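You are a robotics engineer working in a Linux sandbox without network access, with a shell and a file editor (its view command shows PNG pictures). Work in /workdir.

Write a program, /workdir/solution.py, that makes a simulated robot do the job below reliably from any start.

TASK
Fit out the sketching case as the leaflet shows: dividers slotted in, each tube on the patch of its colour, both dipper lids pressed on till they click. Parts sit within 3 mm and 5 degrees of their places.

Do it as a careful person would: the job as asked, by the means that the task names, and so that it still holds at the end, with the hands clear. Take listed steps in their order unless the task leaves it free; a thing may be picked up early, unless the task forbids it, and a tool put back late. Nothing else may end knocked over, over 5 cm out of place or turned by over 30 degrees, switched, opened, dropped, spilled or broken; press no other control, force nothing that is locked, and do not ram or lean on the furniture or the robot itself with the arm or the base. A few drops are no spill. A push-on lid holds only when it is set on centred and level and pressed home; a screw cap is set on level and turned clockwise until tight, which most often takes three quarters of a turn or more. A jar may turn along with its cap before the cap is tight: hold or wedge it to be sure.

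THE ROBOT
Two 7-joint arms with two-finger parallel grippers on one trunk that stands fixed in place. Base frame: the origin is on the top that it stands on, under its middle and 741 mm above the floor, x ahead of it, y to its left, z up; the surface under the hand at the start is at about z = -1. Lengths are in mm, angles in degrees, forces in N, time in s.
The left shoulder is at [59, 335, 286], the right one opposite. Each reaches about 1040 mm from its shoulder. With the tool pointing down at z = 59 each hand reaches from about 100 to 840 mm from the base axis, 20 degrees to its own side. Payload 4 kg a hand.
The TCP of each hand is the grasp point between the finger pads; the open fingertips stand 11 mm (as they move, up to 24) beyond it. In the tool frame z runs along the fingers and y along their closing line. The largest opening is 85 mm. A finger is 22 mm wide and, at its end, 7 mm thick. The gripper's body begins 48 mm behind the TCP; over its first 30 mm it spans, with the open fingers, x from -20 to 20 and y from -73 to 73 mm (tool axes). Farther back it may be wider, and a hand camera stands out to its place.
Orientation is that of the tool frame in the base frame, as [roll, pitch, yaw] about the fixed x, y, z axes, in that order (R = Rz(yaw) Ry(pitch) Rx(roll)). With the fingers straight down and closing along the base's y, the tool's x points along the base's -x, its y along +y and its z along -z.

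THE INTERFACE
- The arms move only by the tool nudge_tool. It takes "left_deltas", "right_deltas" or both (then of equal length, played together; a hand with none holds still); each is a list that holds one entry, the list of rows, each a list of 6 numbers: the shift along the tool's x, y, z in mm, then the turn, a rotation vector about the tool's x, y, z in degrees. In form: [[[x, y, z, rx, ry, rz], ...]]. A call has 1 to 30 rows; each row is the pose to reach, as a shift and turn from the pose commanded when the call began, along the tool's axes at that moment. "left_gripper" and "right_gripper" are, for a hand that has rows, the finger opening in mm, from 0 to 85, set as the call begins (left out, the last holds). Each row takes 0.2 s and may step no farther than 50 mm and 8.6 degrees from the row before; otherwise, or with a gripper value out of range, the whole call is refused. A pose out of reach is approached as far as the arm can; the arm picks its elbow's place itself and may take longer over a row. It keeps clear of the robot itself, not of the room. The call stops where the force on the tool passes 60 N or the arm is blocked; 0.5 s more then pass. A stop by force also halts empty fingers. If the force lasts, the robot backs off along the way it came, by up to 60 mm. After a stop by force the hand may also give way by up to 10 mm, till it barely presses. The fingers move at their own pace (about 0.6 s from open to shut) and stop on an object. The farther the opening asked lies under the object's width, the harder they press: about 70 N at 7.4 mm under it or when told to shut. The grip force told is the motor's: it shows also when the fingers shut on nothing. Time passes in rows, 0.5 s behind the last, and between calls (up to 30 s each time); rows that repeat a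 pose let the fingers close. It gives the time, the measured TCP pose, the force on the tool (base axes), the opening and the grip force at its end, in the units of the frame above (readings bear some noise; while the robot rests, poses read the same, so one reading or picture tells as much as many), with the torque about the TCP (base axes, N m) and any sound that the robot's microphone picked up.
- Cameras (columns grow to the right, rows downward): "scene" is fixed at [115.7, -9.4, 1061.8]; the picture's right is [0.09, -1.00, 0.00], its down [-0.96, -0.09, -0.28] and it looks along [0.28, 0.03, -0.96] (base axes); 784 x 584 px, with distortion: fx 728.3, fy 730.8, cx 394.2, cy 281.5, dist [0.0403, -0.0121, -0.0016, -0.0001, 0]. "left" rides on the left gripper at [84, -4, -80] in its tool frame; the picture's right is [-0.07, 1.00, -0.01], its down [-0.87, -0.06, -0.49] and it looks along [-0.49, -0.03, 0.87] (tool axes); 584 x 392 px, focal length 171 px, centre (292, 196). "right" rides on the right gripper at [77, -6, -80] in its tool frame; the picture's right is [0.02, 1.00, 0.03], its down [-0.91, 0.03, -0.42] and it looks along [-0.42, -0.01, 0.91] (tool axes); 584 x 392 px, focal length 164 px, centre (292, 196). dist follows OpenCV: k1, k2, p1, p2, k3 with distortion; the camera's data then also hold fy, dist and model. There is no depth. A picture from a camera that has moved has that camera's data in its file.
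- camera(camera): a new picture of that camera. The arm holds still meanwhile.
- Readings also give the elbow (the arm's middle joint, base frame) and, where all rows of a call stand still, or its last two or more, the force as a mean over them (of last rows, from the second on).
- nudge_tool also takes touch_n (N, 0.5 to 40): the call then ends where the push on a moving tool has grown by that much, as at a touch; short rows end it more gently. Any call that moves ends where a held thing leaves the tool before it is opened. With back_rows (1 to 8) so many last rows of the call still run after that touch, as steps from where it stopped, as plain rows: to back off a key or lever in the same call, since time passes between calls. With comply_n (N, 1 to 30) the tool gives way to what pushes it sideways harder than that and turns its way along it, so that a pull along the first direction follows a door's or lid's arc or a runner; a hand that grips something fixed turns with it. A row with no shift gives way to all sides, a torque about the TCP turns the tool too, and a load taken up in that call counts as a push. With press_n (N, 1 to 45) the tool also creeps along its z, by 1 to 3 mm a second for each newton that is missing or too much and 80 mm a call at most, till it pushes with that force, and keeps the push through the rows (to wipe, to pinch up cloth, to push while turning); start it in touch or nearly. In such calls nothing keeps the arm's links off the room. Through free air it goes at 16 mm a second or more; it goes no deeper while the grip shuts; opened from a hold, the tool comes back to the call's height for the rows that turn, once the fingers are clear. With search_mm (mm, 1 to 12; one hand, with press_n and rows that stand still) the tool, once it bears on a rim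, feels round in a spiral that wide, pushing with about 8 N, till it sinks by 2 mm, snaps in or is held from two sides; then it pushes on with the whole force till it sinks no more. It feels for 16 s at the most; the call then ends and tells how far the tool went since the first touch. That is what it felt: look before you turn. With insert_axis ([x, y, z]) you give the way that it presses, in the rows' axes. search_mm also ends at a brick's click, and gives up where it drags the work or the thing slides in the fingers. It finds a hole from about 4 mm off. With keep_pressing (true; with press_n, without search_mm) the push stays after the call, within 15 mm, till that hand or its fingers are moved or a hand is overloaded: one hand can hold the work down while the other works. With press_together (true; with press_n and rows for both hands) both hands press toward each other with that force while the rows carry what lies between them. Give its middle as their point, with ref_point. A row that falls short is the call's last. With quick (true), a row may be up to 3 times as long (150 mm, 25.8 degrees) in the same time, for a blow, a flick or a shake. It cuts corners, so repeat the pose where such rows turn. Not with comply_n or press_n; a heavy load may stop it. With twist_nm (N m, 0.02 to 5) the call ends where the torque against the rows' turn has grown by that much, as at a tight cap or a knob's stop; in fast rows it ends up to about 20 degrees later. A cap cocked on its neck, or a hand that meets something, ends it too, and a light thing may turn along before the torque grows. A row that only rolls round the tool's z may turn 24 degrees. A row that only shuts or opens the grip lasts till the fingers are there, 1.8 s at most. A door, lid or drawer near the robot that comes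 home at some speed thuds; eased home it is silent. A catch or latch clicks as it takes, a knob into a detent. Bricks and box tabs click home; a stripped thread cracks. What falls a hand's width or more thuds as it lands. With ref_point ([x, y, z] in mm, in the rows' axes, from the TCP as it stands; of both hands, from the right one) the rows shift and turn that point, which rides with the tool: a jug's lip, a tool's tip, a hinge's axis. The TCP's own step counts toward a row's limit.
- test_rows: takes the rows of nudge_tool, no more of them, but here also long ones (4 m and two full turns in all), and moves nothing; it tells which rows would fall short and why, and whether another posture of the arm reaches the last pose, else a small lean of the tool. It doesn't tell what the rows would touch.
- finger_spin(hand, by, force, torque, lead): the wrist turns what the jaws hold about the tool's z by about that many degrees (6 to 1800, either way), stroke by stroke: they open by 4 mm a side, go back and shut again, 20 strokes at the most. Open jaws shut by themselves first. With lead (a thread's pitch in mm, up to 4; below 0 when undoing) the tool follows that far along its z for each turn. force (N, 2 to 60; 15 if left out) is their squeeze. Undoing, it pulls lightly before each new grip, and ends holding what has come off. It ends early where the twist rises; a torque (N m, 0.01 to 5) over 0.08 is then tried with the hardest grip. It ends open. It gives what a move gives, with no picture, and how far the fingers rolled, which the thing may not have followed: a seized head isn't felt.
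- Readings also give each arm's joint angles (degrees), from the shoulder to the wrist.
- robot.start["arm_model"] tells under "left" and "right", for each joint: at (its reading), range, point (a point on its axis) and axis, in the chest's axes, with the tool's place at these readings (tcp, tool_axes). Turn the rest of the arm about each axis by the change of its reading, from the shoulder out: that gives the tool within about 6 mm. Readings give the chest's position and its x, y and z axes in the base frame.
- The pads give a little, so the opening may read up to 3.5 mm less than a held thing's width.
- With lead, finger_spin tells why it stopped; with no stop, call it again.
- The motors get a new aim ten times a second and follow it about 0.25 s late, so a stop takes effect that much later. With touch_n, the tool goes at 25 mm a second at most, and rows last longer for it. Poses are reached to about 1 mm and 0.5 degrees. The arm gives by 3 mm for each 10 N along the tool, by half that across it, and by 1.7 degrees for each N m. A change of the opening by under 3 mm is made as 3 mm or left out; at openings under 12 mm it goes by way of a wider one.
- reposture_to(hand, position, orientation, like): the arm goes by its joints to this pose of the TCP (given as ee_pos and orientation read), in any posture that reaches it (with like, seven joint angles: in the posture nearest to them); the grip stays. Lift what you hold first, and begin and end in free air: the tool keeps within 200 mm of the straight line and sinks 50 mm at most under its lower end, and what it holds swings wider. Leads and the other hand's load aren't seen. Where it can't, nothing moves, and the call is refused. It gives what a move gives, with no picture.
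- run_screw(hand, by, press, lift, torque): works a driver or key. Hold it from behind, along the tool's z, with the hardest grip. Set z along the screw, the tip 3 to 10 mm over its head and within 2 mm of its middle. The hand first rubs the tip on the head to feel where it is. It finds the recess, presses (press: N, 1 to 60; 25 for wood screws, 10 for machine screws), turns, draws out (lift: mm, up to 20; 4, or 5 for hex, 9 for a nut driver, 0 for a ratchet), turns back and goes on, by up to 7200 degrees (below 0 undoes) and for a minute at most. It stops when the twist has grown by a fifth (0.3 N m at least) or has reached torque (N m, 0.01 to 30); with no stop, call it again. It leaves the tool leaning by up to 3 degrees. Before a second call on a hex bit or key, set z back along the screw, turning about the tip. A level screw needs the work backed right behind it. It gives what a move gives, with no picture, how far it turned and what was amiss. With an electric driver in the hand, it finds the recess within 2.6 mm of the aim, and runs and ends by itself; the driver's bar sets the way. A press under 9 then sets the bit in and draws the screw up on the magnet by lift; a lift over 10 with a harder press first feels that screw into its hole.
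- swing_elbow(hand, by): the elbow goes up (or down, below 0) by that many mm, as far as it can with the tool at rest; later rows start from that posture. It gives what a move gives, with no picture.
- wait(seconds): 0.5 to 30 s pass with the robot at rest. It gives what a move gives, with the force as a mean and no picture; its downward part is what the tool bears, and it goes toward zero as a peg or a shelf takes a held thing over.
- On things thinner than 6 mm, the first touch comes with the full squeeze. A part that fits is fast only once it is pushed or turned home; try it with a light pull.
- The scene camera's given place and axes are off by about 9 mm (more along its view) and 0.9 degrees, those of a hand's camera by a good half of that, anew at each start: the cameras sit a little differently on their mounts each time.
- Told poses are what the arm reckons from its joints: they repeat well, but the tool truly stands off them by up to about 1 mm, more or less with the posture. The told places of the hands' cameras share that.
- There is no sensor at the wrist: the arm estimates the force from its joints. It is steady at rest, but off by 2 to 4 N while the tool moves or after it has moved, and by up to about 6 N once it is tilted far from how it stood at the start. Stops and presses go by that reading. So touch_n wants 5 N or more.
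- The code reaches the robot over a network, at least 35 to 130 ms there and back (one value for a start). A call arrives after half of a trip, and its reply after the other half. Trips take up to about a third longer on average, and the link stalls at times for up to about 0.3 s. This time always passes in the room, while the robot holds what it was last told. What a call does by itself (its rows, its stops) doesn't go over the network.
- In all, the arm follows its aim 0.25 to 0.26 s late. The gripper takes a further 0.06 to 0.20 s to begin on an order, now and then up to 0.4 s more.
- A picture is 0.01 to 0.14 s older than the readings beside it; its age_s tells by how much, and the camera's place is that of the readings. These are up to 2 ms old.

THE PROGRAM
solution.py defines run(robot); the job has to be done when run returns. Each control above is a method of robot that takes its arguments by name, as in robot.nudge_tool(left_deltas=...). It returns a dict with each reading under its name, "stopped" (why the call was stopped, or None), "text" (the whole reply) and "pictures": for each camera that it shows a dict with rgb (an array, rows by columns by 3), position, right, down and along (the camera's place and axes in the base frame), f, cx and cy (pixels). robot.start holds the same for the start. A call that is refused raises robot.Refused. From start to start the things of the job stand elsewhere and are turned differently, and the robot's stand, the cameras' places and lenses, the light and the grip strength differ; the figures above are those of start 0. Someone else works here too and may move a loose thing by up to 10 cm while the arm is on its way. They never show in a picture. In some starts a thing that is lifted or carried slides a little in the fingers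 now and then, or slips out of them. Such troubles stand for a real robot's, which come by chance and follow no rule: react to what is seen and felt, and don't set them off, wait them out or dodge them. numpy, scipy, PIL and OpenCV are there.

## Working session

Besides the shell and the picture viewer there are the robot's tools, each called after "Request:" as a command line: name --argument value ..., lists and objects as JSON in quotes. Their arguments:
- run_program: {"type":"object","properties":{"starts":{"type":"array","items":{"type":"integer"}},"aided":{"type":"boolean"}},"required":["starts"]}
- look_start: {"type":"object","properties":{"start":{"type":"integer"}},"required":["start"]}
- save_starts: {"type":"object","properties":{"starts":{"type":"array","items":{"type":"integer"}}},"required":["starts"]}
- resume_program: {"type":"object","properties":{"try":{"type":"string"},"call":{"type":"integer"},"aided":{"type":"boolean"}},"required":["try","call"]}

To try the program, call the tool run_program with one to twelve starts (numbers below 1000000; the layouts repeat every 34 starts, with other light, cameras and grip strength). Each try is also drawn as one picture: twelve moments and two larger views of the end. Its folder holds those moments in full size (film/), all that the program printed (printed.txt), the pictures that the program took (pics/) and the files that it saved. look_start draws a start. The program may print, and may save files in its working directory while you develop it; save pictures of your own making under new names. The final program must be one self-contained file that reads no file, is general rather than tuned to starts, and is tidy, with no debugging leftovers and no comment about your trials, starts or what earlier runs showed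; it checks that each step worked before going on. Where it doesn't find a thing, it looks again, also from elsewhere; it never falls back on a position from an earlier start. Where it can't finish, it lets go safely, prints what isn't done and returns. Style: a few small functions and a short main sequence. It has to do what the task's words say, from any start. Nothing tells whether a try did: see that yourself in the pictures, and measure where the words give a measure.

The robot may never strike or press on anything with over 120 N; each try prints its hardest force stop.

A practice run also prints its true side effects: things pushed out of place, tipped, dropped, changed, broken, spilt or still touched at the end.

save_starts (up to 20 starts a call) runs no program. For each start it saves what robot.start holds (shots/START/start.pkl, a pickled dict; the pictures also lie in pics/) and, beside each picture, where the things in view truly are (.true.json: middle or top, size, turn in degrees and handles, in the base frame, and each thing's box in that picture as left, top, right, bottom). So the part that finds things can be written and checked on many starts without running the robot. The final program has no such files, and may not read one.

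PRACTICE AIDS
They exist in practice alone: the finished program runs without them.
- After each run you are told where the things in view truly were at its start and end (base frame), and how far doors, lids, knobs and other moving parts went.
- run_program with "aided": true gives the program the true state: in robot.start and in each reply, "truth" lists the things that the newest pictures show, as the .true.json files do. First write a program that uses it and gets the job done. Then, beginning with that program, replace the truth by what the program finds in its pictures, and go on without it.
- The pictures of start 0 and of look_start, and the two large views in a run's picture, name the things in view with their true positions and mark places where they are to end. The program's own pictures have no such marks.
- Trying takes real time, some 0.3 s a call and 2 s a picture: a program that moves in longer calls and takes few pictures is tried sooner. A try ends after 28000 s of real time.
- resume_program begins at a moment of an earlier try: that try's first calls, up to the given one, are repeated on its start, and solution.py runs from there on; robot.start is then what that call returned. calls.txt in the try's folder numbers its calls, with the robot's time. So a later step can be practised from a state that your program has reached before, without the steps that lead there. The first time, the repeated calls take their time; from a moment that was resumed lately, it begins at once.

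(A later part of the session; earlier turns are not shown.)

```bash
cd /workdir && cat src/e_arm.py src/f_bench.py
```

```text
# ---------------------------------------------------------------- the arms

WRIST = np.array([[0, 0, -310, 52], [0, 0, -255, 46], [0, 0, -205, 46], [0, 0, -160, 46], [0, 0, -110, 40],
                  [45, 0, -185, 45], [92, -4, -92, 26]], float)  # balls round the wrist and camera: x, y, z, radius
MAST = np.array([[0, 0, 10, 55], [30, 0, 70, 60], *([20 - z / 4, 0, z, 45] for z in range(130, 900, 50))])
JOINT_STIFFNESS, TOOL_GIVE = 1.28e6, .3  # N mm per radian, mm per N
FINGER = Shape([('black', [(x, y, z) for x in (-half, half) for y, z in outline]) for half, outline in (
    (11, [(0, 0), (7, 0), (7, -37), (0, -37)]), (7, [(7.1, -.5), (11.5, -4), (13.5, -8), (14, -30)]),
    (15, [(14.1, -30), (33, -42), (7, -42)]))])


def pointing_down(azimuth, lean=0.):
    """The tool's attitude with its camera on the side of that azimuth, leaning toward the camera."""
    return turn(z=azimuth) @ turn(y=-lean) @ turn(x=180)


def finger_points(opening, finger=FINGER.points):
    """Points on the outside of the fingers and their links, in the tool's frame."""
    knuckle = box([-15, 15], [61.5 + .14 * opening], [-63, -72])
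    points = np.r_[finger + [0, opening / 2, fingertip(opening)], knuckle]
    return np.r_[points, points * [1, -1, 1]]


def gap(balls, others):
    return (norm(balls[:, None, :3] - others[:, :3]) - balls[:, None, 3] - others[:, 3]).min()


def clearance(thing, balls):
    return (thing.distance(balls[:, :3]) - balls[:, 3]).min()


class Arm:
    """One arm: its readings, its model, and moves that keep clear of the room and of the other arm."""

    def __init__(self, robot, name):
        self.robot, self.name, self.side, self.lens = robot, name, 1 if name == 'left' else -1, Lens()
        self.model = {key: np.array(value, float) for key, value in robot.start['arm_model'][name].items()}
        self.chest = np.array(robot.start['chest position'])
        self.shoulder = self.chest + self.model['point'][0]
        self.column = np.array([[*self.shoulder[:2], z, 50] for z in range(0, 300, 35)])
        self.room = self.clutter = self.partner = self.held = None
        self.clicked = False
        self.read(robot.start)

    def read(self, reply):
        def own(key):
            return np.array(reply[f'{self.name}_{key}'], float)
        self.pose = shift(*own('ee_pos'))
        self.pose[:3, :3] = Rotation.from_euler('xyz', own('orientation'), degrees=True).as_matrix()
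        self.joints, self.force, self.torque = own('joint angles'), own('contact_force'), own('ft_torque')
        self.opening, self.squeeze = float(own('width')), float(own('finger_force'))
        self.stopped = reply['stopped']
        self.clicked |= 'snap' in reply.get('heard', '')
        trace(self, reply)  #D

    def hand(self):
        return Thing(gripper(round(self.opening)), self.pose)

    def view_from(self, reply):
        return View(reply['pictures'][self.name], self.lens, self.hand())

    def picture(self):
        reply = self.robot.camera(camera=self.name)
        view = self.view_from(reply); record(self, view, reply); return view  #D
        return self.view_from(reply)

    def chain(self, joints):
        """The tool's pose, and a point on each joint's axis with its direction."""
        pose, points, axes = shift(*self.chest), [], []
        for point, axis, angle in zip(self.model['point'], self.model['axis'], joints - self.model['at']):
            points.append(moved(pose, point))
            axes.append(pose[:3, :3] @ axis)
            pose = pose @ about(point, axis * angle)
        tool = shift(*self.model['tcp'])
        tool[:3, :3] = self.model['tool_axes'].T
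        return pose @ tool, np.array(points), np.array(axes)

    def solve(self, pose, joints):
        """Joint angles near the given ones that reach the pose well inside their ranges, or None."""
        mobility = np.array([1, 1, .2, 1, .7, 1, 1])
        for _ in range(20):
            tool, points, axes = self.chain(joints)
            error = np.r_[pose[:3, 3] - tool[:3, 3], 300 * np.radians(rotvec(pose @ inverse(tool)))]
            if norm(error) < .5:
                joints = wrap(joints)
                low, high = self.model['range'].T
                return joints if (joints > low + [4, 4, 4, 16, 4, 4, 4]).all() and (joints < high - 4).all() else None
            jacobian = np.r_[np.cross(axes, tool[:3, 3] - points).T, 300 * axes.T] * mobility
            step = jacobian.T @ np.linalg.solve(jacobian @ jacobian.T + 50 * np.eye(6), error)
            joints = joints + np.degrees(mobility * step) * min(1, .5 / abs(step).max())
        return None

    def balls(self, joints, opening=None):
        """Balls that cover the arm's links, and balls that cover the hand and what it holds."""
        tool, points, _ = self.chain(joints)
        links = np.c_[np.r_[np.linspace(points[1], points[3], 8)[2:], np.linspace(points[3], points[5], 6)],
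                      np.linspace(62, 48, 12)]
        fine = finger_points(opening or self.opening, FINGER.corners)
        if self.held:
            fine = np.r_[fine, moved(self.held.pose, self.held.shape.corners)]
        return links, np.c_[moved(tool, np.r_[WRIST[:, :3], fine]), np.r_[WRIST[:, 3], np.zeros(len(fine))]]

    def clearances(self, joints, opening=None):
        """The free space round the links and round the hand."""
        robot = np.vstack([*self.partner.balls(self.partner.joints), self.partner.column, MAST])
        links, hand = self.balls(joints, opening)
        return (min(clearance(self.room, links), gap(links, robot) - 12),
                min(clearance(self.room, hand), gap(hand, np.r_[robot, self.column]) - 12,
                    clearance(self.clutter, hand[:len(WRIST)]) + 15))

    def postures(self, pose, margin, opening=None):
        """Joint angles that reach the pose with that much free space round the hand, the best first."""
        azimuth = heading(moved(pose, WRIST[0, :3]) - self.shoulder)
        upright = turn(*swing(pose[:3, 2], -UP)) @ pose
        roll, cramped = self.side * wrap(azimuth - heading(upright[:, 0])), []
        for twist in (0, 15, -20, 35, -40, 55):
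            joints = self.solve(pose, np.array([-self.side * azimuth - .8 * twist, 35, twist, 100, 0, 45, roll]))
            if joints is not None:
                links, hand = self.clearances(joints, opening)
                if hand < margin:
                    return
                if links > 35:
                    yield joints
                elif links > 5:
                    cramped.append((-links, joints))
        yield from (joints for _, joints in cheapest(cramped))

    def posture(self, pose, margin=15, opening=None):
        return next(self.postures(pose, margin, opening), None)

    def reaches(self, pose):
        """Whether the arm can come straight down to a pose."""
        return all(self.posture(shift(z=rise) @ pose) is not None for rise in (0, 55))

    def way_is_free(self, *stops):
        def free_space(joints):
            return np.r_[self.clearances(joints), clearance(self.clutter, self.balls(joints)[1])]
        needed = np.minimum(np.minimum(free_space(stops[0]), free_space(stops[-1])) - 2, [25, 15, 5])
        return all((free_space(joints) > needed).all() for a, b in zip(stops, stops[1:])
                   for joints in np.linspace(a, b, int(abs(b - a).max() / 6) + 3))

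    def raised(self, joints):
        higher = self.solve(shift(z=90) @ self.chain(joints)[0], joints)
        return joints if higher is None else higher

    def routes(self, goal):
        """Ways to a posture: the direct one, from above, by places over the middle of the work, by random detours."""
        yield [goal]
        up, over = self.raised(self.joints), self.raised(goal)
        yield from ([(up + over) / 2, goal], [up, over, goal])
        for place in ((0, 60, 170), (-60, -120, 170), (-60, 0, 260), (-60, 120, 380), (0, -150, 380)):
            point = moved(self.room.pose, place)
            hub = self.posture(shift(*point) @ pointing_down(heading(point - self.shoulder)))
            if hub is not None:
                first, last = np.r_[hub[:6], self.joints[6]], np.r_[hub[:6], goal[6]]
                yield from ([(first + last) / 2, goal], [first, last, goal], [up, first, last, over, goal])
        chance, (low, high) = np.random.default_rng(0), self.model['range'].T
        for spread in np.linspace(3, 25, 80):
            stop = self.joints + chance.uniform(0, 1, 7) * (goal - self.joints) + chance.normal(0, spread, 7)
            yield [np.clip(stop, low + 8, high - 8), goal]

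    def visit(self, pose, margin=15):
        """Go through free air to a pose; tells whether there was a way."""
        for joints in itertools.islice(self.postures(pose, margin), 3):
            if abs(joints - self.joints).max() < 12 and self.way_is_free(self.joints, joints):
                self.move(pose)
                return True
            free = (route for route in self.routes(joints) if self.way_is_free(self.joints, *route))
            for route in itertools.islice(free, 3):
                if all(self.reposture(pose if stop is joints else self.chain(stop)[0], stop) for stop in route):
                    return True
        return False

    def travel(self, pose, margin=15):
        if not self.visit(pose, margin):
            raise Trouble('the arm has no free way there')

    def reposture(self, pose, joints):
        """Go by the joints to a pose; tells whether the robot agreed to."""
        angles = Rotation.from_matrix(pose[:3, :3]).as_euler('xyz', degrees=True)
        try:
            self.read(self.robot.reposture_to(hand=self.name, position=pose[:3, 3].tolist(),
                                              orientation=angles.tolist(), like=joints.tolist()))
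        except self.robot.Refused:
            log('refused', joints.round(), moved(inverse(self.room.pose), pose[:3, 3]).round(), np.round(self.clearances(joints)))  #D
            return False
        if self.stopped:
            raise Trouble(self.stopped)
        return True

    def play(self, rows, **options):
        self.read(self.robot.nudge_tool(**{self.name + '_deltas': [np.array(rows).tolist()]}, **options))

    def feel(self, *poses, speed=200., **options):
        """Go straight through the poses, as far as the tool gets."""
        rows = []
        for start, goal in zip((self.pose, *poses), poses):
            step = difference(start, goal)
            count = min(int(max(norm(step[:3]) / (.2 * speed), norm(step[3:]) / 8)) + 1, 29 // len(poses))
            rows += [difference(self.pose, nudged(start, step * (k + 1) / count)) for k in range(count)]
        self.play(rows + rows[-1:], **options)
        if not self.held and 'left the tool' in (self.stopped or ''):  # the fingers had only borne on something
            self.feel(poses[-1], speed=speed, **options)

    def move(self, *poses, **options):
        """Go straight through the poses, to the end."""
        self.feel(*poses, **options)
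        if self.stopped or norm(difference(self.pose, poses[-1])[:3]) > 15:
            raise Trouble(self.stopped or 'the arm fell short')

    def bear(self, force):
        """Push down by about that much more, aiming so that the arm's give doesn't shove the tool sideways."""
        tool, points, axes = self.chain(self.joints)
        levers = np.cross(axes, tool[:3, 3] - points)
        self.feel(shift(*-force * (levers[:, 2] @ levers / JOINT_STIFFNESS + TOOL_GIVE * UP)) @ self.pose, speed=15)

    def grip(self, opening):
        self.play(np.zeros((1, 6)), **{self.name + '_gripper': float(np.clip(opening, 0, 85))})

    def look(self, target, distance, azimuth, lean=0., spread=(0, 30, -30, 60, -60, 100, -100, 140, -140)):
        """A picture of a point from about that side, as a list that is empty if no such pose is in reach."""
        for extra in spread:
            pose = shift(*target) @ pointing_down(azimuth + extra, lean) @ shift(.17 * distance - 80, 0, 80 - distance)
            if self.visit(pose, 20):
                return [self.picture()]
        return []


# ---------------------------------------------------------------- the bench

ROOM = Shape([  # what the arms keep out of, round the middle of the board: wall, leaflet, cabinet
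    (None, box([-2000, 2000], [432, 900], [-900, 2000])),
    (None, np.r_[box([195, 440], [-265, 265], [TABLE]), box([328, 410], [-265, 265], [262])]),
    (None, box([120, 900], [-1200, -475], [-900, 170]))])
CLUTTER = Shape([(None, box([-900, 900], [-900, 900], [-100, 42]))])
OPEN_VIEWS = [(160, -60, 90), (190, -200, 90), (190, -330, 90), (60, -330, 90), (60, -200, 90), (-70, -200, 90),
              (-70, -330, 90), (-190, -310, 90), (-200, -180, 90), (-190, -50, 90)]  # x, y, the camera's side
RACK_VIEWS = [(-190, 50, 90), (160, 70, 90), (30, 210, 90), (70, 200, -90), (30, 310, -90), (-130, 280, -90), (-110, 170, -90)]
SEEN_WELL = .3


def spot_case(view):
    """A score and a rough pose for the case, from its coloured patches in one picture."""
    patches, plans, found = Shape(PATCHES[:4]), Plans([view], shift(450, 0, 12), (400, 400)), []
    for yaw in (*range(-24, 25, 3), *range(156, 205, 3)):
        score = correlate(plans.at(0, PAINTS[:4])[2:], templates(patches, PAINTS[:4], turn(z=yaw))[2:])
        peak = np.unravel_index(score.argmax(), score.shape)
        found.append((score[peak], plans.frame @ shift(*plans.points[peak]) @ turn(z=yaw)))
    return max(found, key=lambda entry: entry[0])


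def balance_colours(views, case, scale):
    """Set a camera's white balance by the white patch."""
    white = moved(case.pose, scale * box(np.linspace(15, 85, 8), [-95, -100, -105], [0]))
    seen = np.median([view.shows(white[None])[0] for view in views], (0, 1))
    views[0].lens.balance *= np.float32([185, 180, 170] / seen)


class Bench:
    """The arms, the case and the parts, as far as they are known."""

    def __init__(self, robot):
        self.arms = left, right = Arm(robot, 'left'), Arm(robot, 'right')
        left.partner, right.partner = right, left
        score, pose = max((spot_case(arm.view_from(robot.start)) for arm in self.arms), key=lambda entry: entry[0])
        log('spot', score, pose[:3, 3], heading(pose[:, 0]))  #D
        self.scale, self.case = 1., Thing(None, pose)
        self.set_board(pose)
        self.rack_arm, self.open_arm = (left, right) if pose[0, 0] > 0 else (right, left)
        self.seats, self.loose, self.lost, self.failed_grasps, self.overviews = [], [], {}, [], []

    def set_board(self, pose):
        self.board = shift(*pose[:3, 3]) @ turn(z=heading(pose[:, 0]))
        self.ground, self.stands = (Thing(Shape(solids, self.scale), self.board) for solids in (GROUND, stands()))
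        for arm in self.arms:
            arm.room, arm.clutter = Thing(ROOM, self.board), Thing(CLUTTER, self.board)

    def rise(self, arm):
        """Lift a hand straight up, clear of all that lies on the table."""
        lift = self.board[2, 3] + 85 - arm.pose[2, 3]
        if lift > 3:
            arm.move(shift(z=lift / 4) @ arm.pose, shift(z=lift) @ arm.pose, speed=100)

    def parking(self, arm):
        """A pose up and aside, out of the other arm's way, from which the hand's camera overlooks the table."""
        place = moved(self.board, [0, 325 if arm is self.rack_arm else -500, 340])
        return shift(*place) @ pointing_down(heading(self.board[0, 0] * self.board[:, 0]))

    def park(self, arm):
        if norm(difference(arm.pose, self.parking(arm))) > 10:
            arm.travel(self.parking(arm))

    def park_both(self):
        for arm in sorted(self.arms, key=lambda arm: arm.pose[2, 3]):
            self.park(arm)

    def calibrate(self, arm):
        """Look at the empty case from all sides, to learn its place and size and how the camera sits."""
        target = moved(self.case.pose, [35, 15, 0])
        azimuth, views = heading(target - arm.shoulder), []
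        for distance, side, lean in ((260, 130, 10), (170, 90, 25), (170, 20, -10), (200, -60, 25), (170, -100, 0),
                                     (190, -150, 20)):
            views += arm.look(target, distance, azimuth - arm.side * side, lean)
        case, scale = calibrate(PATCHES[:4], self.scale, self.case.pose, views, (20, 14, 10, 6, 4),
                                [30, 30, 15, .01, .01, 5, 4, 4, 6, .5, .5, .5, .002])
        case, scale = calibrate(PATCHES[:4], scale, case.pose, views, (4, 3, 2),
                                [30, 30, 15, .1, .1, 5, 8, 8, 12, 1, 1, 1, .1])
        balance_colours(views, case, scale)
        self.case, self.scale = calibrate(empty_case(), scale, case.pose, views, (3, 2, 2, 1.5, 1.5),
                                          [30, 30, 15, .1, .1, 5, 8, 8, 12, 1, 1, 1, .1])
        log('cal', arm.name, len(views), self.case.position, rotvec(self.case.pose), '%.4f' % self.scale, difference(np.eye(4), arm.lens.mount), arm.lens.balance)  #D
        return views

    def overview(self):
        """Keep pictures of the whole table from both parked hands, to tell later where a part has gone."""
        self.park_both()
        self.overviews.append([arm.picture() for arm in self.arms])

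    def take_stock(self):
        """Learn where the case and all the parts are."""
        views = []
        for arm in (self.open_arm, self.rack_arm):
            self.park(arm.partner)
            views += self.calibrate(arm)
            self.set_board(self.case.pose)
            views += self.survey(arm)
        self.seats, plans = leaflet(self.scale), Plans(views, self.board, (320, 450))
        for kind in sorted(dict.fromkeys(seat.kind for seat in self.seats), key=lambda k: k.name == 'dipper'):
            self.search(kind, plans)

    def survey(self, arm, turned=0):
        self.park(arm.partner)
        return [view for x, y, azimuth in (RACK_VIEWS if arm is self.rack_arm else OPEN_VIEWS)
                for view in arm.look(moved(self.board, [x, y, 0]), 195, heading(self.board[:, 0]) + azimuth + turned)]

    def placed(self):
        return [Thing(seat.kind, self.case.pose @ seat.found) for seat in self.seats if seat.found is not None]

    def around(self, point, reach=100, but=None):
        """The known things near a point."""
        return [thing for thing in (self.case, self.stands, *self.loose, *self.placed())
                if thing is not but and thing.distance(point[None])[0] < reach]

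    def over_case(self, point):
        return (abs(moved(inverse(self.case.pose), point)[:2]) < self.case.shape.corners.max(0)[:2]).all()

    def ground_under(self, point):
        return Thing(self.ground.shape, shift(z=-BOARD * self.scale) @ self.board) if self.over_case(point) else self.ground

    def arms_for(self, point):
        """The arms, the one on the point's side first."""
        return (self.rack_arm, self.open_arm)[::1 if moved(inverse(self.board), point)[1] > 40 else -1]

    def missing(self, kind):
        return (sum(seat.kind is kind and seat.found is None for seat in self.seats)
                - sum(part.shape is kind for part in self.loose))

    def note(self, part, fallen=False):
        """Count on where a loose part has just been seen."""
        part.fallen, part.last_seen = fallen, max(0, len(self.overviews) - 1)
        self.loose.append(part)

    def lose(self, part):
        """Count no more on where a loose part lay."""
        self.loose.remove(part)
        self.lost[part.shape] = part

    def search(self, kind, plans):
        """Add the missing parts of a kind that lie about in the plans to the known ones."""
        def vacant(pose):
            point = pose[:3, 3]
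            return not (self.over_case(point) or self.around(point, 6) or self.open_arm.room.distance(point[None]) < -5)
        poses, found = itertools.islice(sightings(kind, plans, stances(kind, self.scale)), 40), []
        for pose in itertools.islice(filter(vacant, poses), self.missing(kind) + 2):
            views = nearest_views(plans.views, pose[:3, 3])
            if len(views) > 1:
                found.append(identify(kind, pose, views, self.around(pose[:3, 3]), self.ground))
        for part in sorted(found, key=lambda thing: -thing.support):
            if part.support > SEEN_WELL and self.missing(kind) and vacant(part.pose):
                self.note(part)
            log('found' if part in self.loose else '  not', told(part, self.board))  #D

    def likely_places(self, old):
        """Where the table changed while a part left its old place, and that place itself."""
        points, overviews = moved(old.pose, .6 * old.shape.points)[None], self.overviews[old.last_seen:]
        steps = [Changes(*pair, self.board, (380, 450)) for pair in zip(overviews, overviews[1:])]
        step = max(steps, key=lambda step: step.amount(points))
        log('changes', np.array([step.amount(points) for step in steps]).round())  #D
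        poses = itertools.islice(sightings(old.shape, step, fallen_stances(old.shape)), 3)
        return [*sorted(poses, key=lambda pose: norm((pose - old.pose)[:2, 3]) < 10), old.pose]

    def examine(self, kind, pose):
        """Look at a place from all round, for a part that may lie there anyhow."""
        point, views = pose[:3, 3], []
        for arm in self.arms_for(point):
            if len(views) < 3:
                self.park(arm.partner)
                arm.grip(85)
                views = [view for spot in box([-55, 55], [-60, 60], [0])[[0, 1, 3, 2]]
                         for view in arm.look(point + spot, 180, heading(point - arm.shoulder) - 60 * arm.side)]
        if not views:
            return Thing(kind, pose)
        others = self.around(point, 100 + kind.half[0])
        part = best_of(identify(kind, start @ turn(y=flip), views, others, self.ground_under(point))
                       for start in tumbled(kind, pose, views, others) for flip in (0, 180))
        log('examined', moved(inverse(self.board), point), [v.number for v in views], told(part, self.board), true_miss(part))  #D
        return part

    def look_for(self, kind):
        """Find a missing part: where the table has changed, then all over it from new sides."""
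        if kind in self.lost:
            part = Thing(kind, None)
            for pose in self.likely_places(self.lost[kind]):
                if part.support < .55:
                    part = best_of([part, self.examine(kind, pose)])
            if part.support > SEEN_WELL:
                self.note(part, fallen=True)
        if self.missing(kind):
            turned = 50 * len(self.overviews) % 150 - 50
            self.search(kind, Plans(sum((self.survey(arm, turned) for arm in self.arms), []), self.board, (350, 450)))

    def follow_case(self, views, others=()):
        """See where the case stands now."""
        def case_near(pose, reaches):
            return fit(self.case.shape, pose, views, [5, 5, 1, .05, .05, 2], reaches, [*self.placed(), *others])
        case = case_near(self.case.pose, (6, 4, 2, 1.5))
        log('case', difference(self.case.pose, case.pose), 'support', case.support)  #D
        if case.support < .4:
            spotted = nudged(self.case.pose, difference(self.case.pose, spot_case(views[0])[1]) * [1, 1, 0, 0, 0, 1])
            starts = [pose @ shift(*step) for pose in (self.case.pose, spotted) for step in box([-12, 0, 12], [-12, 0, 12], [0])]
            elsewhere = best_of(case_near(start, (12, 8, 5, 3, 2, 1.5)) for start in starts)
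            log('case elsewhere', difference(self.case.pose, elsewhere.pose), 'support', elsewhere.support)  #D
            case = elsewhere if elsewhere.support > 1.3 * case.support else case
        if case.support < .2:
            raise Trouble('the case is not where it was')
        self.case = case
```

```bash
cd /workdir && cat src/g_planning.py src/h_handling.py
```

```text
# ---------------------------------------------------------------- choosing a grasp

HOVER, LET_GO = 55, 4  # height from which a part is looked at; least opening beyond its width to let it go
HIGHEST_DROP, REGRASP = 28, 38  # costs, in mm of drop: the most for setting a part in; that of setting it aside first
Plan = collections.namedtuple('Plan', 'cost grasp tool opening')


def tilt(tool):
    return np.degrees(np.arctan2(norm(tool[:2, 2]), -tool[2, 2]))


def effort(start, tool):
    """A cost for turning the tool to a pose, which favours an upright one."""
    return tilt(tool) / 4 + norm(difference(start, tool)[3:]) / 90


def finger_room(things, tool, *openings):
    points = moved(tool, np.vstack([finger_points(opening) for opening in openings]))
    return min([thing.distance(points).min() for thing in things], default=99)


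def above(bench, tool, hold, height):
    """The tool's pose raised until the part that it holds is that high over the case's floor."""
    return shift(z=bench.case.position[2] + height - moved(tool @ hold.pose, hold.shape.corners)[:, 2].min()) @ tool


def hover_pose(bench, tool):
    hover = tool @ shift(z=-HOVER)
    return shift(z=max(0, bench.board[2, 3] + 75 - hover[2, 3])) @ hover


def headroom(bench, tool, opening):
    """How far above a pose the fingers have to stay, not to meet the case or what is in it."""
    points = moved(tool, finger_points(opening))
    points = points[points[:, 2] < points[:, 2].min() + 25]
    things = bench.ground, *bench.around(points.mean(0), 45)
    return 40 * (1 - min(thing.free_share(points + 40 * UP, points, .7).min() for thing in things))


def release_pose(bench, target, hold):
    """The lowest tool pose from which to let a part go onto its target; a tube's flat end goes down first."""
    part, back = bench.case.pose @ target, inverse(hold.pose)
    end, axis = moved(part, [-hold.shape.half[0], 0, 0]), unit(np.cross(part[:3, 0], UP))
    for angle in range(21 if hold.shape.family == 'tube' else 1):
        tool = about(end, angle * axis) @ part @ back
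        rise = headroom(bench, tool, hold.width + LET_GO)
        if rise < 1:
            break
    return shift(z=rise) @ tool


def way_in(bench, arm, seat, hold, start):
    """The cost and the best of the part's equal poses in a seat that the arm can reach with this hold, or None."""
    options = []
    for symmetry in seat.kind.symmetries:
        tool = bench.case.pose @ seat.pose @ symmetry @ inverse(hold.pose)
        if tilt(tool) < 32:
            options.append((headroom(bench, tool, hold.width + LET_GO) + effort(start, tool), seat.pose @ symmetry))
    for cost, target in cheapest(options):
        if cost < HIGHEST_DROP and arm.reaches(release_pose(bench, target, hold)):
            return cost, target
    return REGRASP, None


def alike(a, b):
    """Whether the fingertips of two tool poses close on about the same spots."""
    return abs(a[:, 1] @ b[:, 1]) > .9 and norm((a - b) @ [0, 0, 22, 1]) < 12


def plan_grasp(bench, arm, part, seat, bound=150):
    """The best way for an arm to take a part for its seat, or None if all cost more than the bound."""
    kind, things = part.shape, bench.around(part.position, 120, part)
    firm = [thing for thing in things if thing not in bench.loose]

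    def crowding(tool, width, spare):
        room, floor, wall = (finger_room(near, tool, width, width + spare) for near in (things, [bench.ground], [arm.room]))
        if floor < -3 or room < -1 and finger_room(firm, tool, width, width + spare) < -1:
            return np.inf
        return (16 - spare) / 2 + 2 * max(0, 4 - room) ** 2 + 60 * ramp(floor, 1.5, -1) ** 2 + 8 * max(0, 8 - wall)
    options, best = [], None
    for symmetry, grasp in itertools.product(kind.symmetries, kind.grasps):
        tool = part.pose @ symmetry @ grasp.tool
        if tool[2, 2] < -.66:
            roll = abs(wrap(heading(tool[:, 0]) - heading(tool[:3, 3] - arm.shoulder)))
            failures = sum(alike(tool, failed) for failed in bench.failed_grasps)
            options.append((grasp.cost + tilt(tool) / 8 + roll / 90 + 25 * failures, grasp, tool))
    for least, grasp, tool in cheapest(options):
        if least > bound - 3:
            break
        cost, spare = min((least + crowding(tool, grasp.hold.width, spare), spare) for spare in (16, 11, 6))
        opening = grasp.hold.width + grasp.spare + spare
        if cost < bound and all(arm.posture(pose, 6, opening) is not None for pose in (tool, hover_pose(bench, tool))):
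            cost += way_in(bench, arm, seat, grasp.hold, tool)[0]
            if cost < bound:
                best, bound = Plan(cost, grasp, tool, opening), cost
    return best


def waypoints(bench, arm, seat):
    """Places by which a small part is carried, so as not to pass over cells that are still empty."""
    (x, y), start = seat.pose[:2, 3], moved(inverse(bench.case.pose), arm.pose[:3, 3])
    if seat.kind.half[0] > 60 or bench.over_case(arm.pose[:3, 3]):
        return []
    places = [(-165, -185), (-165, y)][int(start[0] < -130 or start[1] > 0):] if seat.base else [(x, -185)]
    return [moved(bench.case.pose, [*place, 0]) for place in places]


def spare_place(bench, arm):
    """A tool pose that sets the held part on a free place near the case, as nearly at rest as it can, or None."""
    hold, things, spots = arm.held, bench.around(bench.board[:3, 3], 999), []
    footprint = box(np.linspace(-1, 1, 15) * hold.shape.half[0], np.linspace(-1, 1, 4) * (hold.shape.half[1] + 12), [0])
    places = np.r_[box(range(-120, 121, 20), range(-330, -170, 20), [BOARD]), box([-235], range(-150, 151, 50), [TABLE])]
    for place, yaw in itertools.product(bench.scale * places, range(0, 360, 45)):
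        spot = bench.board @ shift(*place) @ turn(z=yaw) @ hold.shape.rest
        room = min(thing.distance(moved(spot, footprint)).min() for thing in things)
        if room > 5 and (place[0] > -200 or yaw % 180 == 90):
            spots.append((abs(place[0]) / 40 - min(room, 30), spot, place[2]))
    for most, (_, spot, level) in itertools.product((45, 30, 15, 0), cheapest(spots)[:30]):
        tool = min((spot @ symmetry @ inverse(hold.pose) for symmetry in hold.shape.symmetries),
                   key=lambda pose: effort(arm.pose, pose))
        tool = about(spot[:3, 3], unit(swing(tool[:3, 2], -UP)) * max(0, tilt(tool) - most)) @ tool
        tool = above(bench, tool, hold, level)
        rise = headroom(bench, tool, hold.width + LET_GO)
        if rise < 12 and arm.reaches(shift(z=rise) @ tool):
            return shift(z=rise) @ tool
    return None


def hands_gap(relative, opening, other_opening):
    """The space between a hand and another one at that pose in its frame."""
    def one_way(pose, own, other):
        fingers = np.c_[finger_points(own), np.zeros(len(finger_points(own)))]
        return clearance(Thing(gripper(round(other)), pose), np.r_[WRIST, fingers])
    return min(one_way(relative, opening, other_opening), one_way(inverse(relative), other_opening, opening),
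               gap(WRIST, np.c_[moved(relative, WRIST[:, :3]), WRIST[:, 3]]))


def takeovers(bench, giver, seat):
    """Grasps with which the other hand could take the held part and set it in, and its pose in the giver's frame."""
    hold, options = giver.held, []
    for symmetry, grasp in itertools.product(seat.kind.symmetries, seat.kind.usual_grasps):
        relative = hold.pose @ symmetry @ grasp.tool
        if relative[2, 2] < .3 and grasp.cost < 12 and not grasp.spare:
            room = min(hands_gap(relative, hold.width + extra, grasp.hold.width + 16 - extra) for extra in (0, 16))
            options += [(grasp.cost - min(room, 15), grasp, relative)] * int(room > 4)
    for _, grasp, relative in cheapest(options)[:12]:
        if way_in(bench, giver.partner, seat, grasp.hold, giver.pose)[1] is not None:
            yield grasp, relative


def meeting_poses(bench, giver, relative):
    """Poses of the giver's tool in which the two hands lean toward each other, each from its own side."""
    options = []
    for lean, spin, skew in itertools.product(range(0, 91, 15), range(0, 360, 30), (0, 30, -30)):
        taking = turn(z=skew) @ turn(x=lean * giver.side) @ pointing_down(spin)
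        giving = taking @ inverse(relative)
        giving[:3, 3] = 0
        options.append((max(lean, tilt(giving)) + 40 * giving[1, 2] * giver.side + abs(skew) / 6, giving))
    places = [(-40, 0), (-40, -220)][::-1 if giver.held.shape.round else 1]
    for place, height, (_, giving) in itertools.product(places, (100, 150), cheapest(options)[:24]):
        yield shift(*moved(bench.board, [*place, height])) @ giving


def plan_hand_over(bench, giver, seat):
    """The taker's grasp, its pose in the giver's frame, and the giver's pose."""
    taker, joints = giver.partner, giver.joints
    try:
        giver.joints = giver.posture(bench.parking(giver))
        for grasp, relative in list(takeovers(bench, giver, seat)):
            for pose in meeting_poses(bench, giver, relative):
                giver.joints = giver.posture(pose)
                if giver.joints is not None:
                    hovering = taker.posture(pose @ relative @ shift(z=-HOVER), 4, grasp.hold.width + 16)
                    if hovering is not None and taker.solve(pose @ relative, hovering) is not None:
                        return grasp, relative, pose
    finally:
        giver.joints = joints
    raise Trouble('the other hand cannot take it over')


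# ---------------------------------------------------------------- taking a part and setting it down

def side_views(arm, point, hover):
    """Pictures of a point from both sides of a hovering pose."""
    views, upright = [], shift(*point[:2], hover[2, 3] + 10) @ pointing_down(heading(hover[:, 0]))
    for side in sorted((-65, 65), key=lambda y: norm(moved(hover, [0, y, 0]) - arm.pose[:3, 3])):
        steps = [shift(*upright[:3, :3] @ [-back, side, 0]) for back in (40, 0, -50)]
        if any(arm.visit(step @ pose) for pose in (upright, shift(z=25) @ hover, shift(z=70) @ hover) for step in steps):
            views.append(arm.picture())
    return views or arm.look(point, 200, heading(hover[:, 0]) + 90, -30)


def choose(bench, seat):
    """A loose part for the seat, the arm that takes it best, and how; one that may lie on others comes first."""
    def rank(part):
        return not part.fallen, norm(part.position - bench.case.position) - 20 * part.position[2] * seat.kind.round
    parts = [part for part in bench.loose if part.shape is seat.kind]
    for part in sorted(parts, key=rank):
        best, bound = None, 150
        for arm in bench.arms_for(part.position):
            bench.park(arm.partner)
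            plan = plan_grasp(bench, arm, part, seat, bound)
            if plan:
                log('plan', arm.name, plan.cost, plan.opening, 'tilt', tilt(plan.tool))  #D
                best, bound = (part, arm, plan), plan.cost - 22
        if best:
            return best
    raise Trouble('neither hand can take it' if parts else 'it is nowhere to be seen')


def look_closely(bench, arm, part, hover):
    """Hover over a loose part and see how it lies."""
    views = side_views(arm, part.position, hover)
    arm.travel(hover, 2)
    views.append(arm.picture())
    bench.lose(part)
    others = bench.around(part.position)
    seen = identify(part.shape, part.pose, views, others, bench.ground_under(part.position))
    last = fit(part.shape, seen.pose, views[-1:], [.5] * 6, (1.5,), others)
    log('seen', told(seen, bench.board), 'moved', difference(part.pose, seen.pose), STATE['both'], 'last', last.outlined, len(views))  #D
    if seen.support < SEEN_WELL or last.outlined < .5 * seen.outlined:
        raise Trouble('it is no longer there')
    bench.note(seen, part.fallen)
    return seen


def feel_which_way_up(bench, arm, part):
    """Tell the hollow side of a lid or a dipper from its closed one by touch."""
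    upright = part.pose @ turn(x=180 * (part.pose[2, 2] < 0))
    tool = min((upright @ spin @ part.shape.pressing for spin in part.shape.symmetries), key=lambda pose: effort(arm.pose, pose))
    arm.grip(0)
    if arm.visit(shift(z=50) @ tool):
        arm.feel(tool @ shift(z=7), touch_n=5)
        hollow = difference(tool, arm.pose)[2] > 4
        part.pose = upright @ turn(x=180 * (hollow == (part.shape.name == 'lid')))
        log('felt', part.shape.name, difference(tool, arm.pose)[2])  #D
        arm.move(shift(z=50) @ tool, speed=100)


def close_on(arm, tool, hold):
    """Go in from the hovering pose and shut the fingers on a part."""
    arm.move(tool @ shift(z=-35))
    arm.feel(tool, touch_n=7)
    if norm(arm.pose[:3, 3] - tool[:3, 3]) > 3:
        raise Trouble('the fingers met something')
    arm.grip(hold.width - hold.shape.squeeze)
    log('gripped', hold.shape.name, arm.opening - hold.width, arm.squeeze)  #D
    if arm.opening > hold.width + 4:
        arm.grip(arm.opening + LET_GO)
        raise Trouble('the fingers shut on something else')
    off_aim = nudged(np.eye(4), difference(tool, arm.pose) * [1, 0, 1, 0, 1, 0])
    arm.held = Hold(hold.shape, inverse(off_aim) @ hold.pose, hold.width)


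def pick(bench, seat):
    """Take up a part for the seat; gives the arm that holds it."""
    known, arm, plan = choose(bench, seat)
    arm.grip(plan.opening)
    part = look_closely(bench, arm, known, hover_pose(bench, plan.tool))
    if part.fallen and seat.kind.name in ('lid', 'dipper') and abs(part.pose[2, 2]) > .97:
        feel_which_way_up(bench, arm, part)
    plan = plan_grasp(bench, arm, part, seat)
    if not plan:
        raise Trouble('it lies otherwise than it did')
    if abs(plan.opening - arm.opening) > 2:
        arm.grip(plan.opening)
    if norm(difference(arm.pose, hover_pose(bench, plan.tool))) > 8:
        arm.travel(hover_pose(bench, plan.tool), 2)
    bench.lose(part)
    bench.failed_grasps.append(plan.tool)
    close_on(arm, plan.tool, plan.grasp.hold)
    arm.move(shift(z=12) @ arm.pose, speed=30)
    arm.move(max(above(bench, arm.pose, arm.held, 55), arm.pose, key=lambda pose: pose[2, 3]), speed=100)
    check_hold(bench, arm, arm.picture())
    bench.failed_grasps.clear()
    return arm


def refit_held(arm, views, others=(), sideways=.5):
    """The held part as it shows in the views, should it have slid between the pads."""
    kind, closing = arm.held.shape, abs(arm.held.pose[1, :3])
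    leeway = kind.fixable * np.maximum(sideways, np.r_[6 * (1 - closing ** 2), 10 * closing])
    slides = box([-6, 0, 6], [0, 5], np.array([-400, 0, 400]) / kind.half[0])
    starts = [arm.pose @ shift(x, 0, z) @ about(15 * UP, [0, pitch, 0]) @ arm.held.pose for x, z, pitch in slides]
    return best_of(fit(kind, start, views, leeway, (6, 4, 3, 2, 1.5), others) for start in starts)


def second_opinion(bench, arm, own_view):
    """Let the other hand's camera see from the side how the held part sits."""
    other, point = arm.partner, moved(arm.pose, arm.held.position)
    closing = arm.pose[:3, 1] * np.sign(arm.pose[1, 1] * arm.side)
    views = [view for side in (-30, 30) for view in other.look(point, 250, heading(closing) + side, -55)]
    offset = np.eye(4)  # between the two arms' reckonings
    if views and bench.over_case(point):
        case = fit(bench.case.shape, bench.case.pose, views, [1, 1, .7, .05, .05, .2], (2, 1.5), [arm.hand(), *bench.placed()])
        offset = bench.case.pose @ inverse(case.pose)
    for view in views:
        view.told, view.blockers = offset @ view.told, (*view.blockers, arm.hand())
    bench.park(other)
    seen = refit_held(arm, [own_view, *views])
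    log('SECOND', [v.number for v in views], difference(arm.pose @ arm.held.pose, seen.pose), seen.outlined)  #D
    true_hold(arm, seen.pose)  #D
    return seen


def check_hold(bench, arm, view, in_doubt=False):
    """See that the part is still in the fingers, and how it sits there now."""
    kind, pose = arm.held.shape, arm.pose @ arm.held.pose
    seen, slid = fit(kind, pose, [view], kind.fixable * [1, .5, .7, .5, 1, .5], (3, 2, 1.5)), refit_held(arm, [view])
    log('hold', difference(pose, seen.pose), seen.outlined, 'slid', difference(pose, slid.pose), slid.outlined, 'w', arm.opening - arm.held.width, arm.squeeze)  #D
    true_hold(arm, pose)  #D
    if not (slid.support > .6 * SEEN_WELL if kind.name == 'sponge' else arm.squeeze > 5 and arm.opening > 2):
        arm.held = None
        raise Trouble('it is not in the fingers')
    if in_doubt or seen.outlined < .7 * slid.outlined:
        seen = second_opinion(bench, arm, view)
    arm.held.pose = inverse(arm.pose) @ seen.pose
    return seen


def hand_over(bench, giver, seat):
    """Pass the held part to the other hand, which takes it the right way up."""
    taker, (grasp, relative, pose) = giver.partner, plan_hand_over(bench, giver, seat)
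    giver.travel(pose)
    taker.grip(grasp.hold.width + 16)
    hover = giver.pose @ relative @ shift(z=-HOVER)
    views = [taker.picture() for side in (-50, 50) if taker.visit(hover @ shift(-20, side, -30), 2)]
    taker.travel(hover, 2)
    part = refit_held(giver, [*views, taker.picture()], [giver.hand()], sideways=3)
    log('HANDOVER', len(views), difference(giver.pose @ giver.held.pose, part.pose), part.support)  #D
    giving = part.pose @ inverse(giver.held.pose) if part.support > SEEN_WELL else giver.pose
    close_on(taker, giving @ relative, grasp.hold)
    giver.held = None
    giver.grip(giver.opening + 16)
    giver.move(giver.pose @ shift(z=-70), speed=60)
    bench.park(giver)
    check_hold(bench, taker, taker.picture())
    return taker


def aim(bench, arm, target):
    """The tool pose from which to let the part go, from one picture of both the part and the case."""
    view = arm.picture()
    bench.follow_case([view], [Thing(arm.held.shape, arm.pose @ arm.held.pose)])
    check_hold(bench, arm, view)
    return release_pose(bench, target, arm.held)


def lower(arm, goal):
    """Lower the part; where it lands on an edge, sway it under a light push. Tells whether it went down."""
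    arm.feel(goal, touch_n=6)
    for sway in (0, 1, 2):
        if arm.pose[2, 3] < goal[2, 3] + 2.5:
            break
        log('sway', sway, difference(goal, arm.pose))  #D
        arm.bear(8)
        steps = sway * np.array([[0, 1], [0, -1], [1, 0], [-1, 0], [0, 0]])
        arm.feel(*(arm.pose @ shift(*step) for step in steps), speed=6)
        arm.bear(-8)
        arm.feel(shift(z=goal[2, 3] - arm.pose[2, 3]) @ arm.pose, speed=10, touch_n=6)
    return arm.pose[2, 3] < goal[2, 3] + 3.5


def let_go(bench, arm):
    """Open the fingers as wide as there is room, and lift the hand clear."""
    things, width, arm.held = [bench.ground, *bench.around(arm.pose[:3, 3])], arm.held.width, None
    arm.grip(width + next((extra for extra in (16, 12, 8) if finger_room(things, arm.pose, width + extra) > .3), LET_GO))
    bench.rise(arm)


def carry(bench, arm, seat):
    """Bring the held part over its seat; gives the pose in the case that it is to have."""
    target = way_in(bench, arm, seat.on_base(), arm.held, arm.pose)[1]
    if target is None:
        raise Trouble('it needs a better grip')
    goal = above(bench, release_pose(bench, target, arm.held), arm.held, 50)
    stops = [shift(*(place - goal[:3, 3])[:2]) @ goal for place in waypoints(bench, arm, seat)]
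    sabotage(bench, arm, [*stops, goal])  #D
    for stop in stops:
        arm.visit(stop)
    arm.travel(goal)
    return target


def place(bench, arm, seat):
    """Set the held part into its seat."""
    for _ in range(3):
        target = carry(bench, arm, seat)
        arm.move(above(bench, aim(bench, arm, target), arm.held, WALL_TOP * bench.scale + 7))
        goal = aim(bench, arm, target)
        if norm((goal - arm.pose)[:2, 3]) > 1.5:
            arm.move(above(bench, goal, arm.held, WALL_TOP * bench.scale + 7))
        if lower(arm, goal):
            log('down', seat.kind.name, difference(bench.case.pose @ target, arm.pose @ arm.held.pose), 'short', arm.pose[2, 3] - goal[2, 3])  #D
            return let_go(bench, arm)
        arm.move(above(bench, arm.pose, arm.held, 50), speed=60)
        check_hold(bench, arm, arm.picture(), in_doubt=True)
    raise Trouble('it does not go down into its seat')


def put_aside(bench, arm):
    """Set the held part down on a free place, or else straight below."""
    tool = spare_place(bench, arm)
    if tool is None or not arm.visit(above(bench, tool, arm.held, 50)):
        tool = above(bench, arm.pose, arm.held, TABLE)
    arm.feel(tool, touch_n=6)
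    let_go(bench, arm)
```

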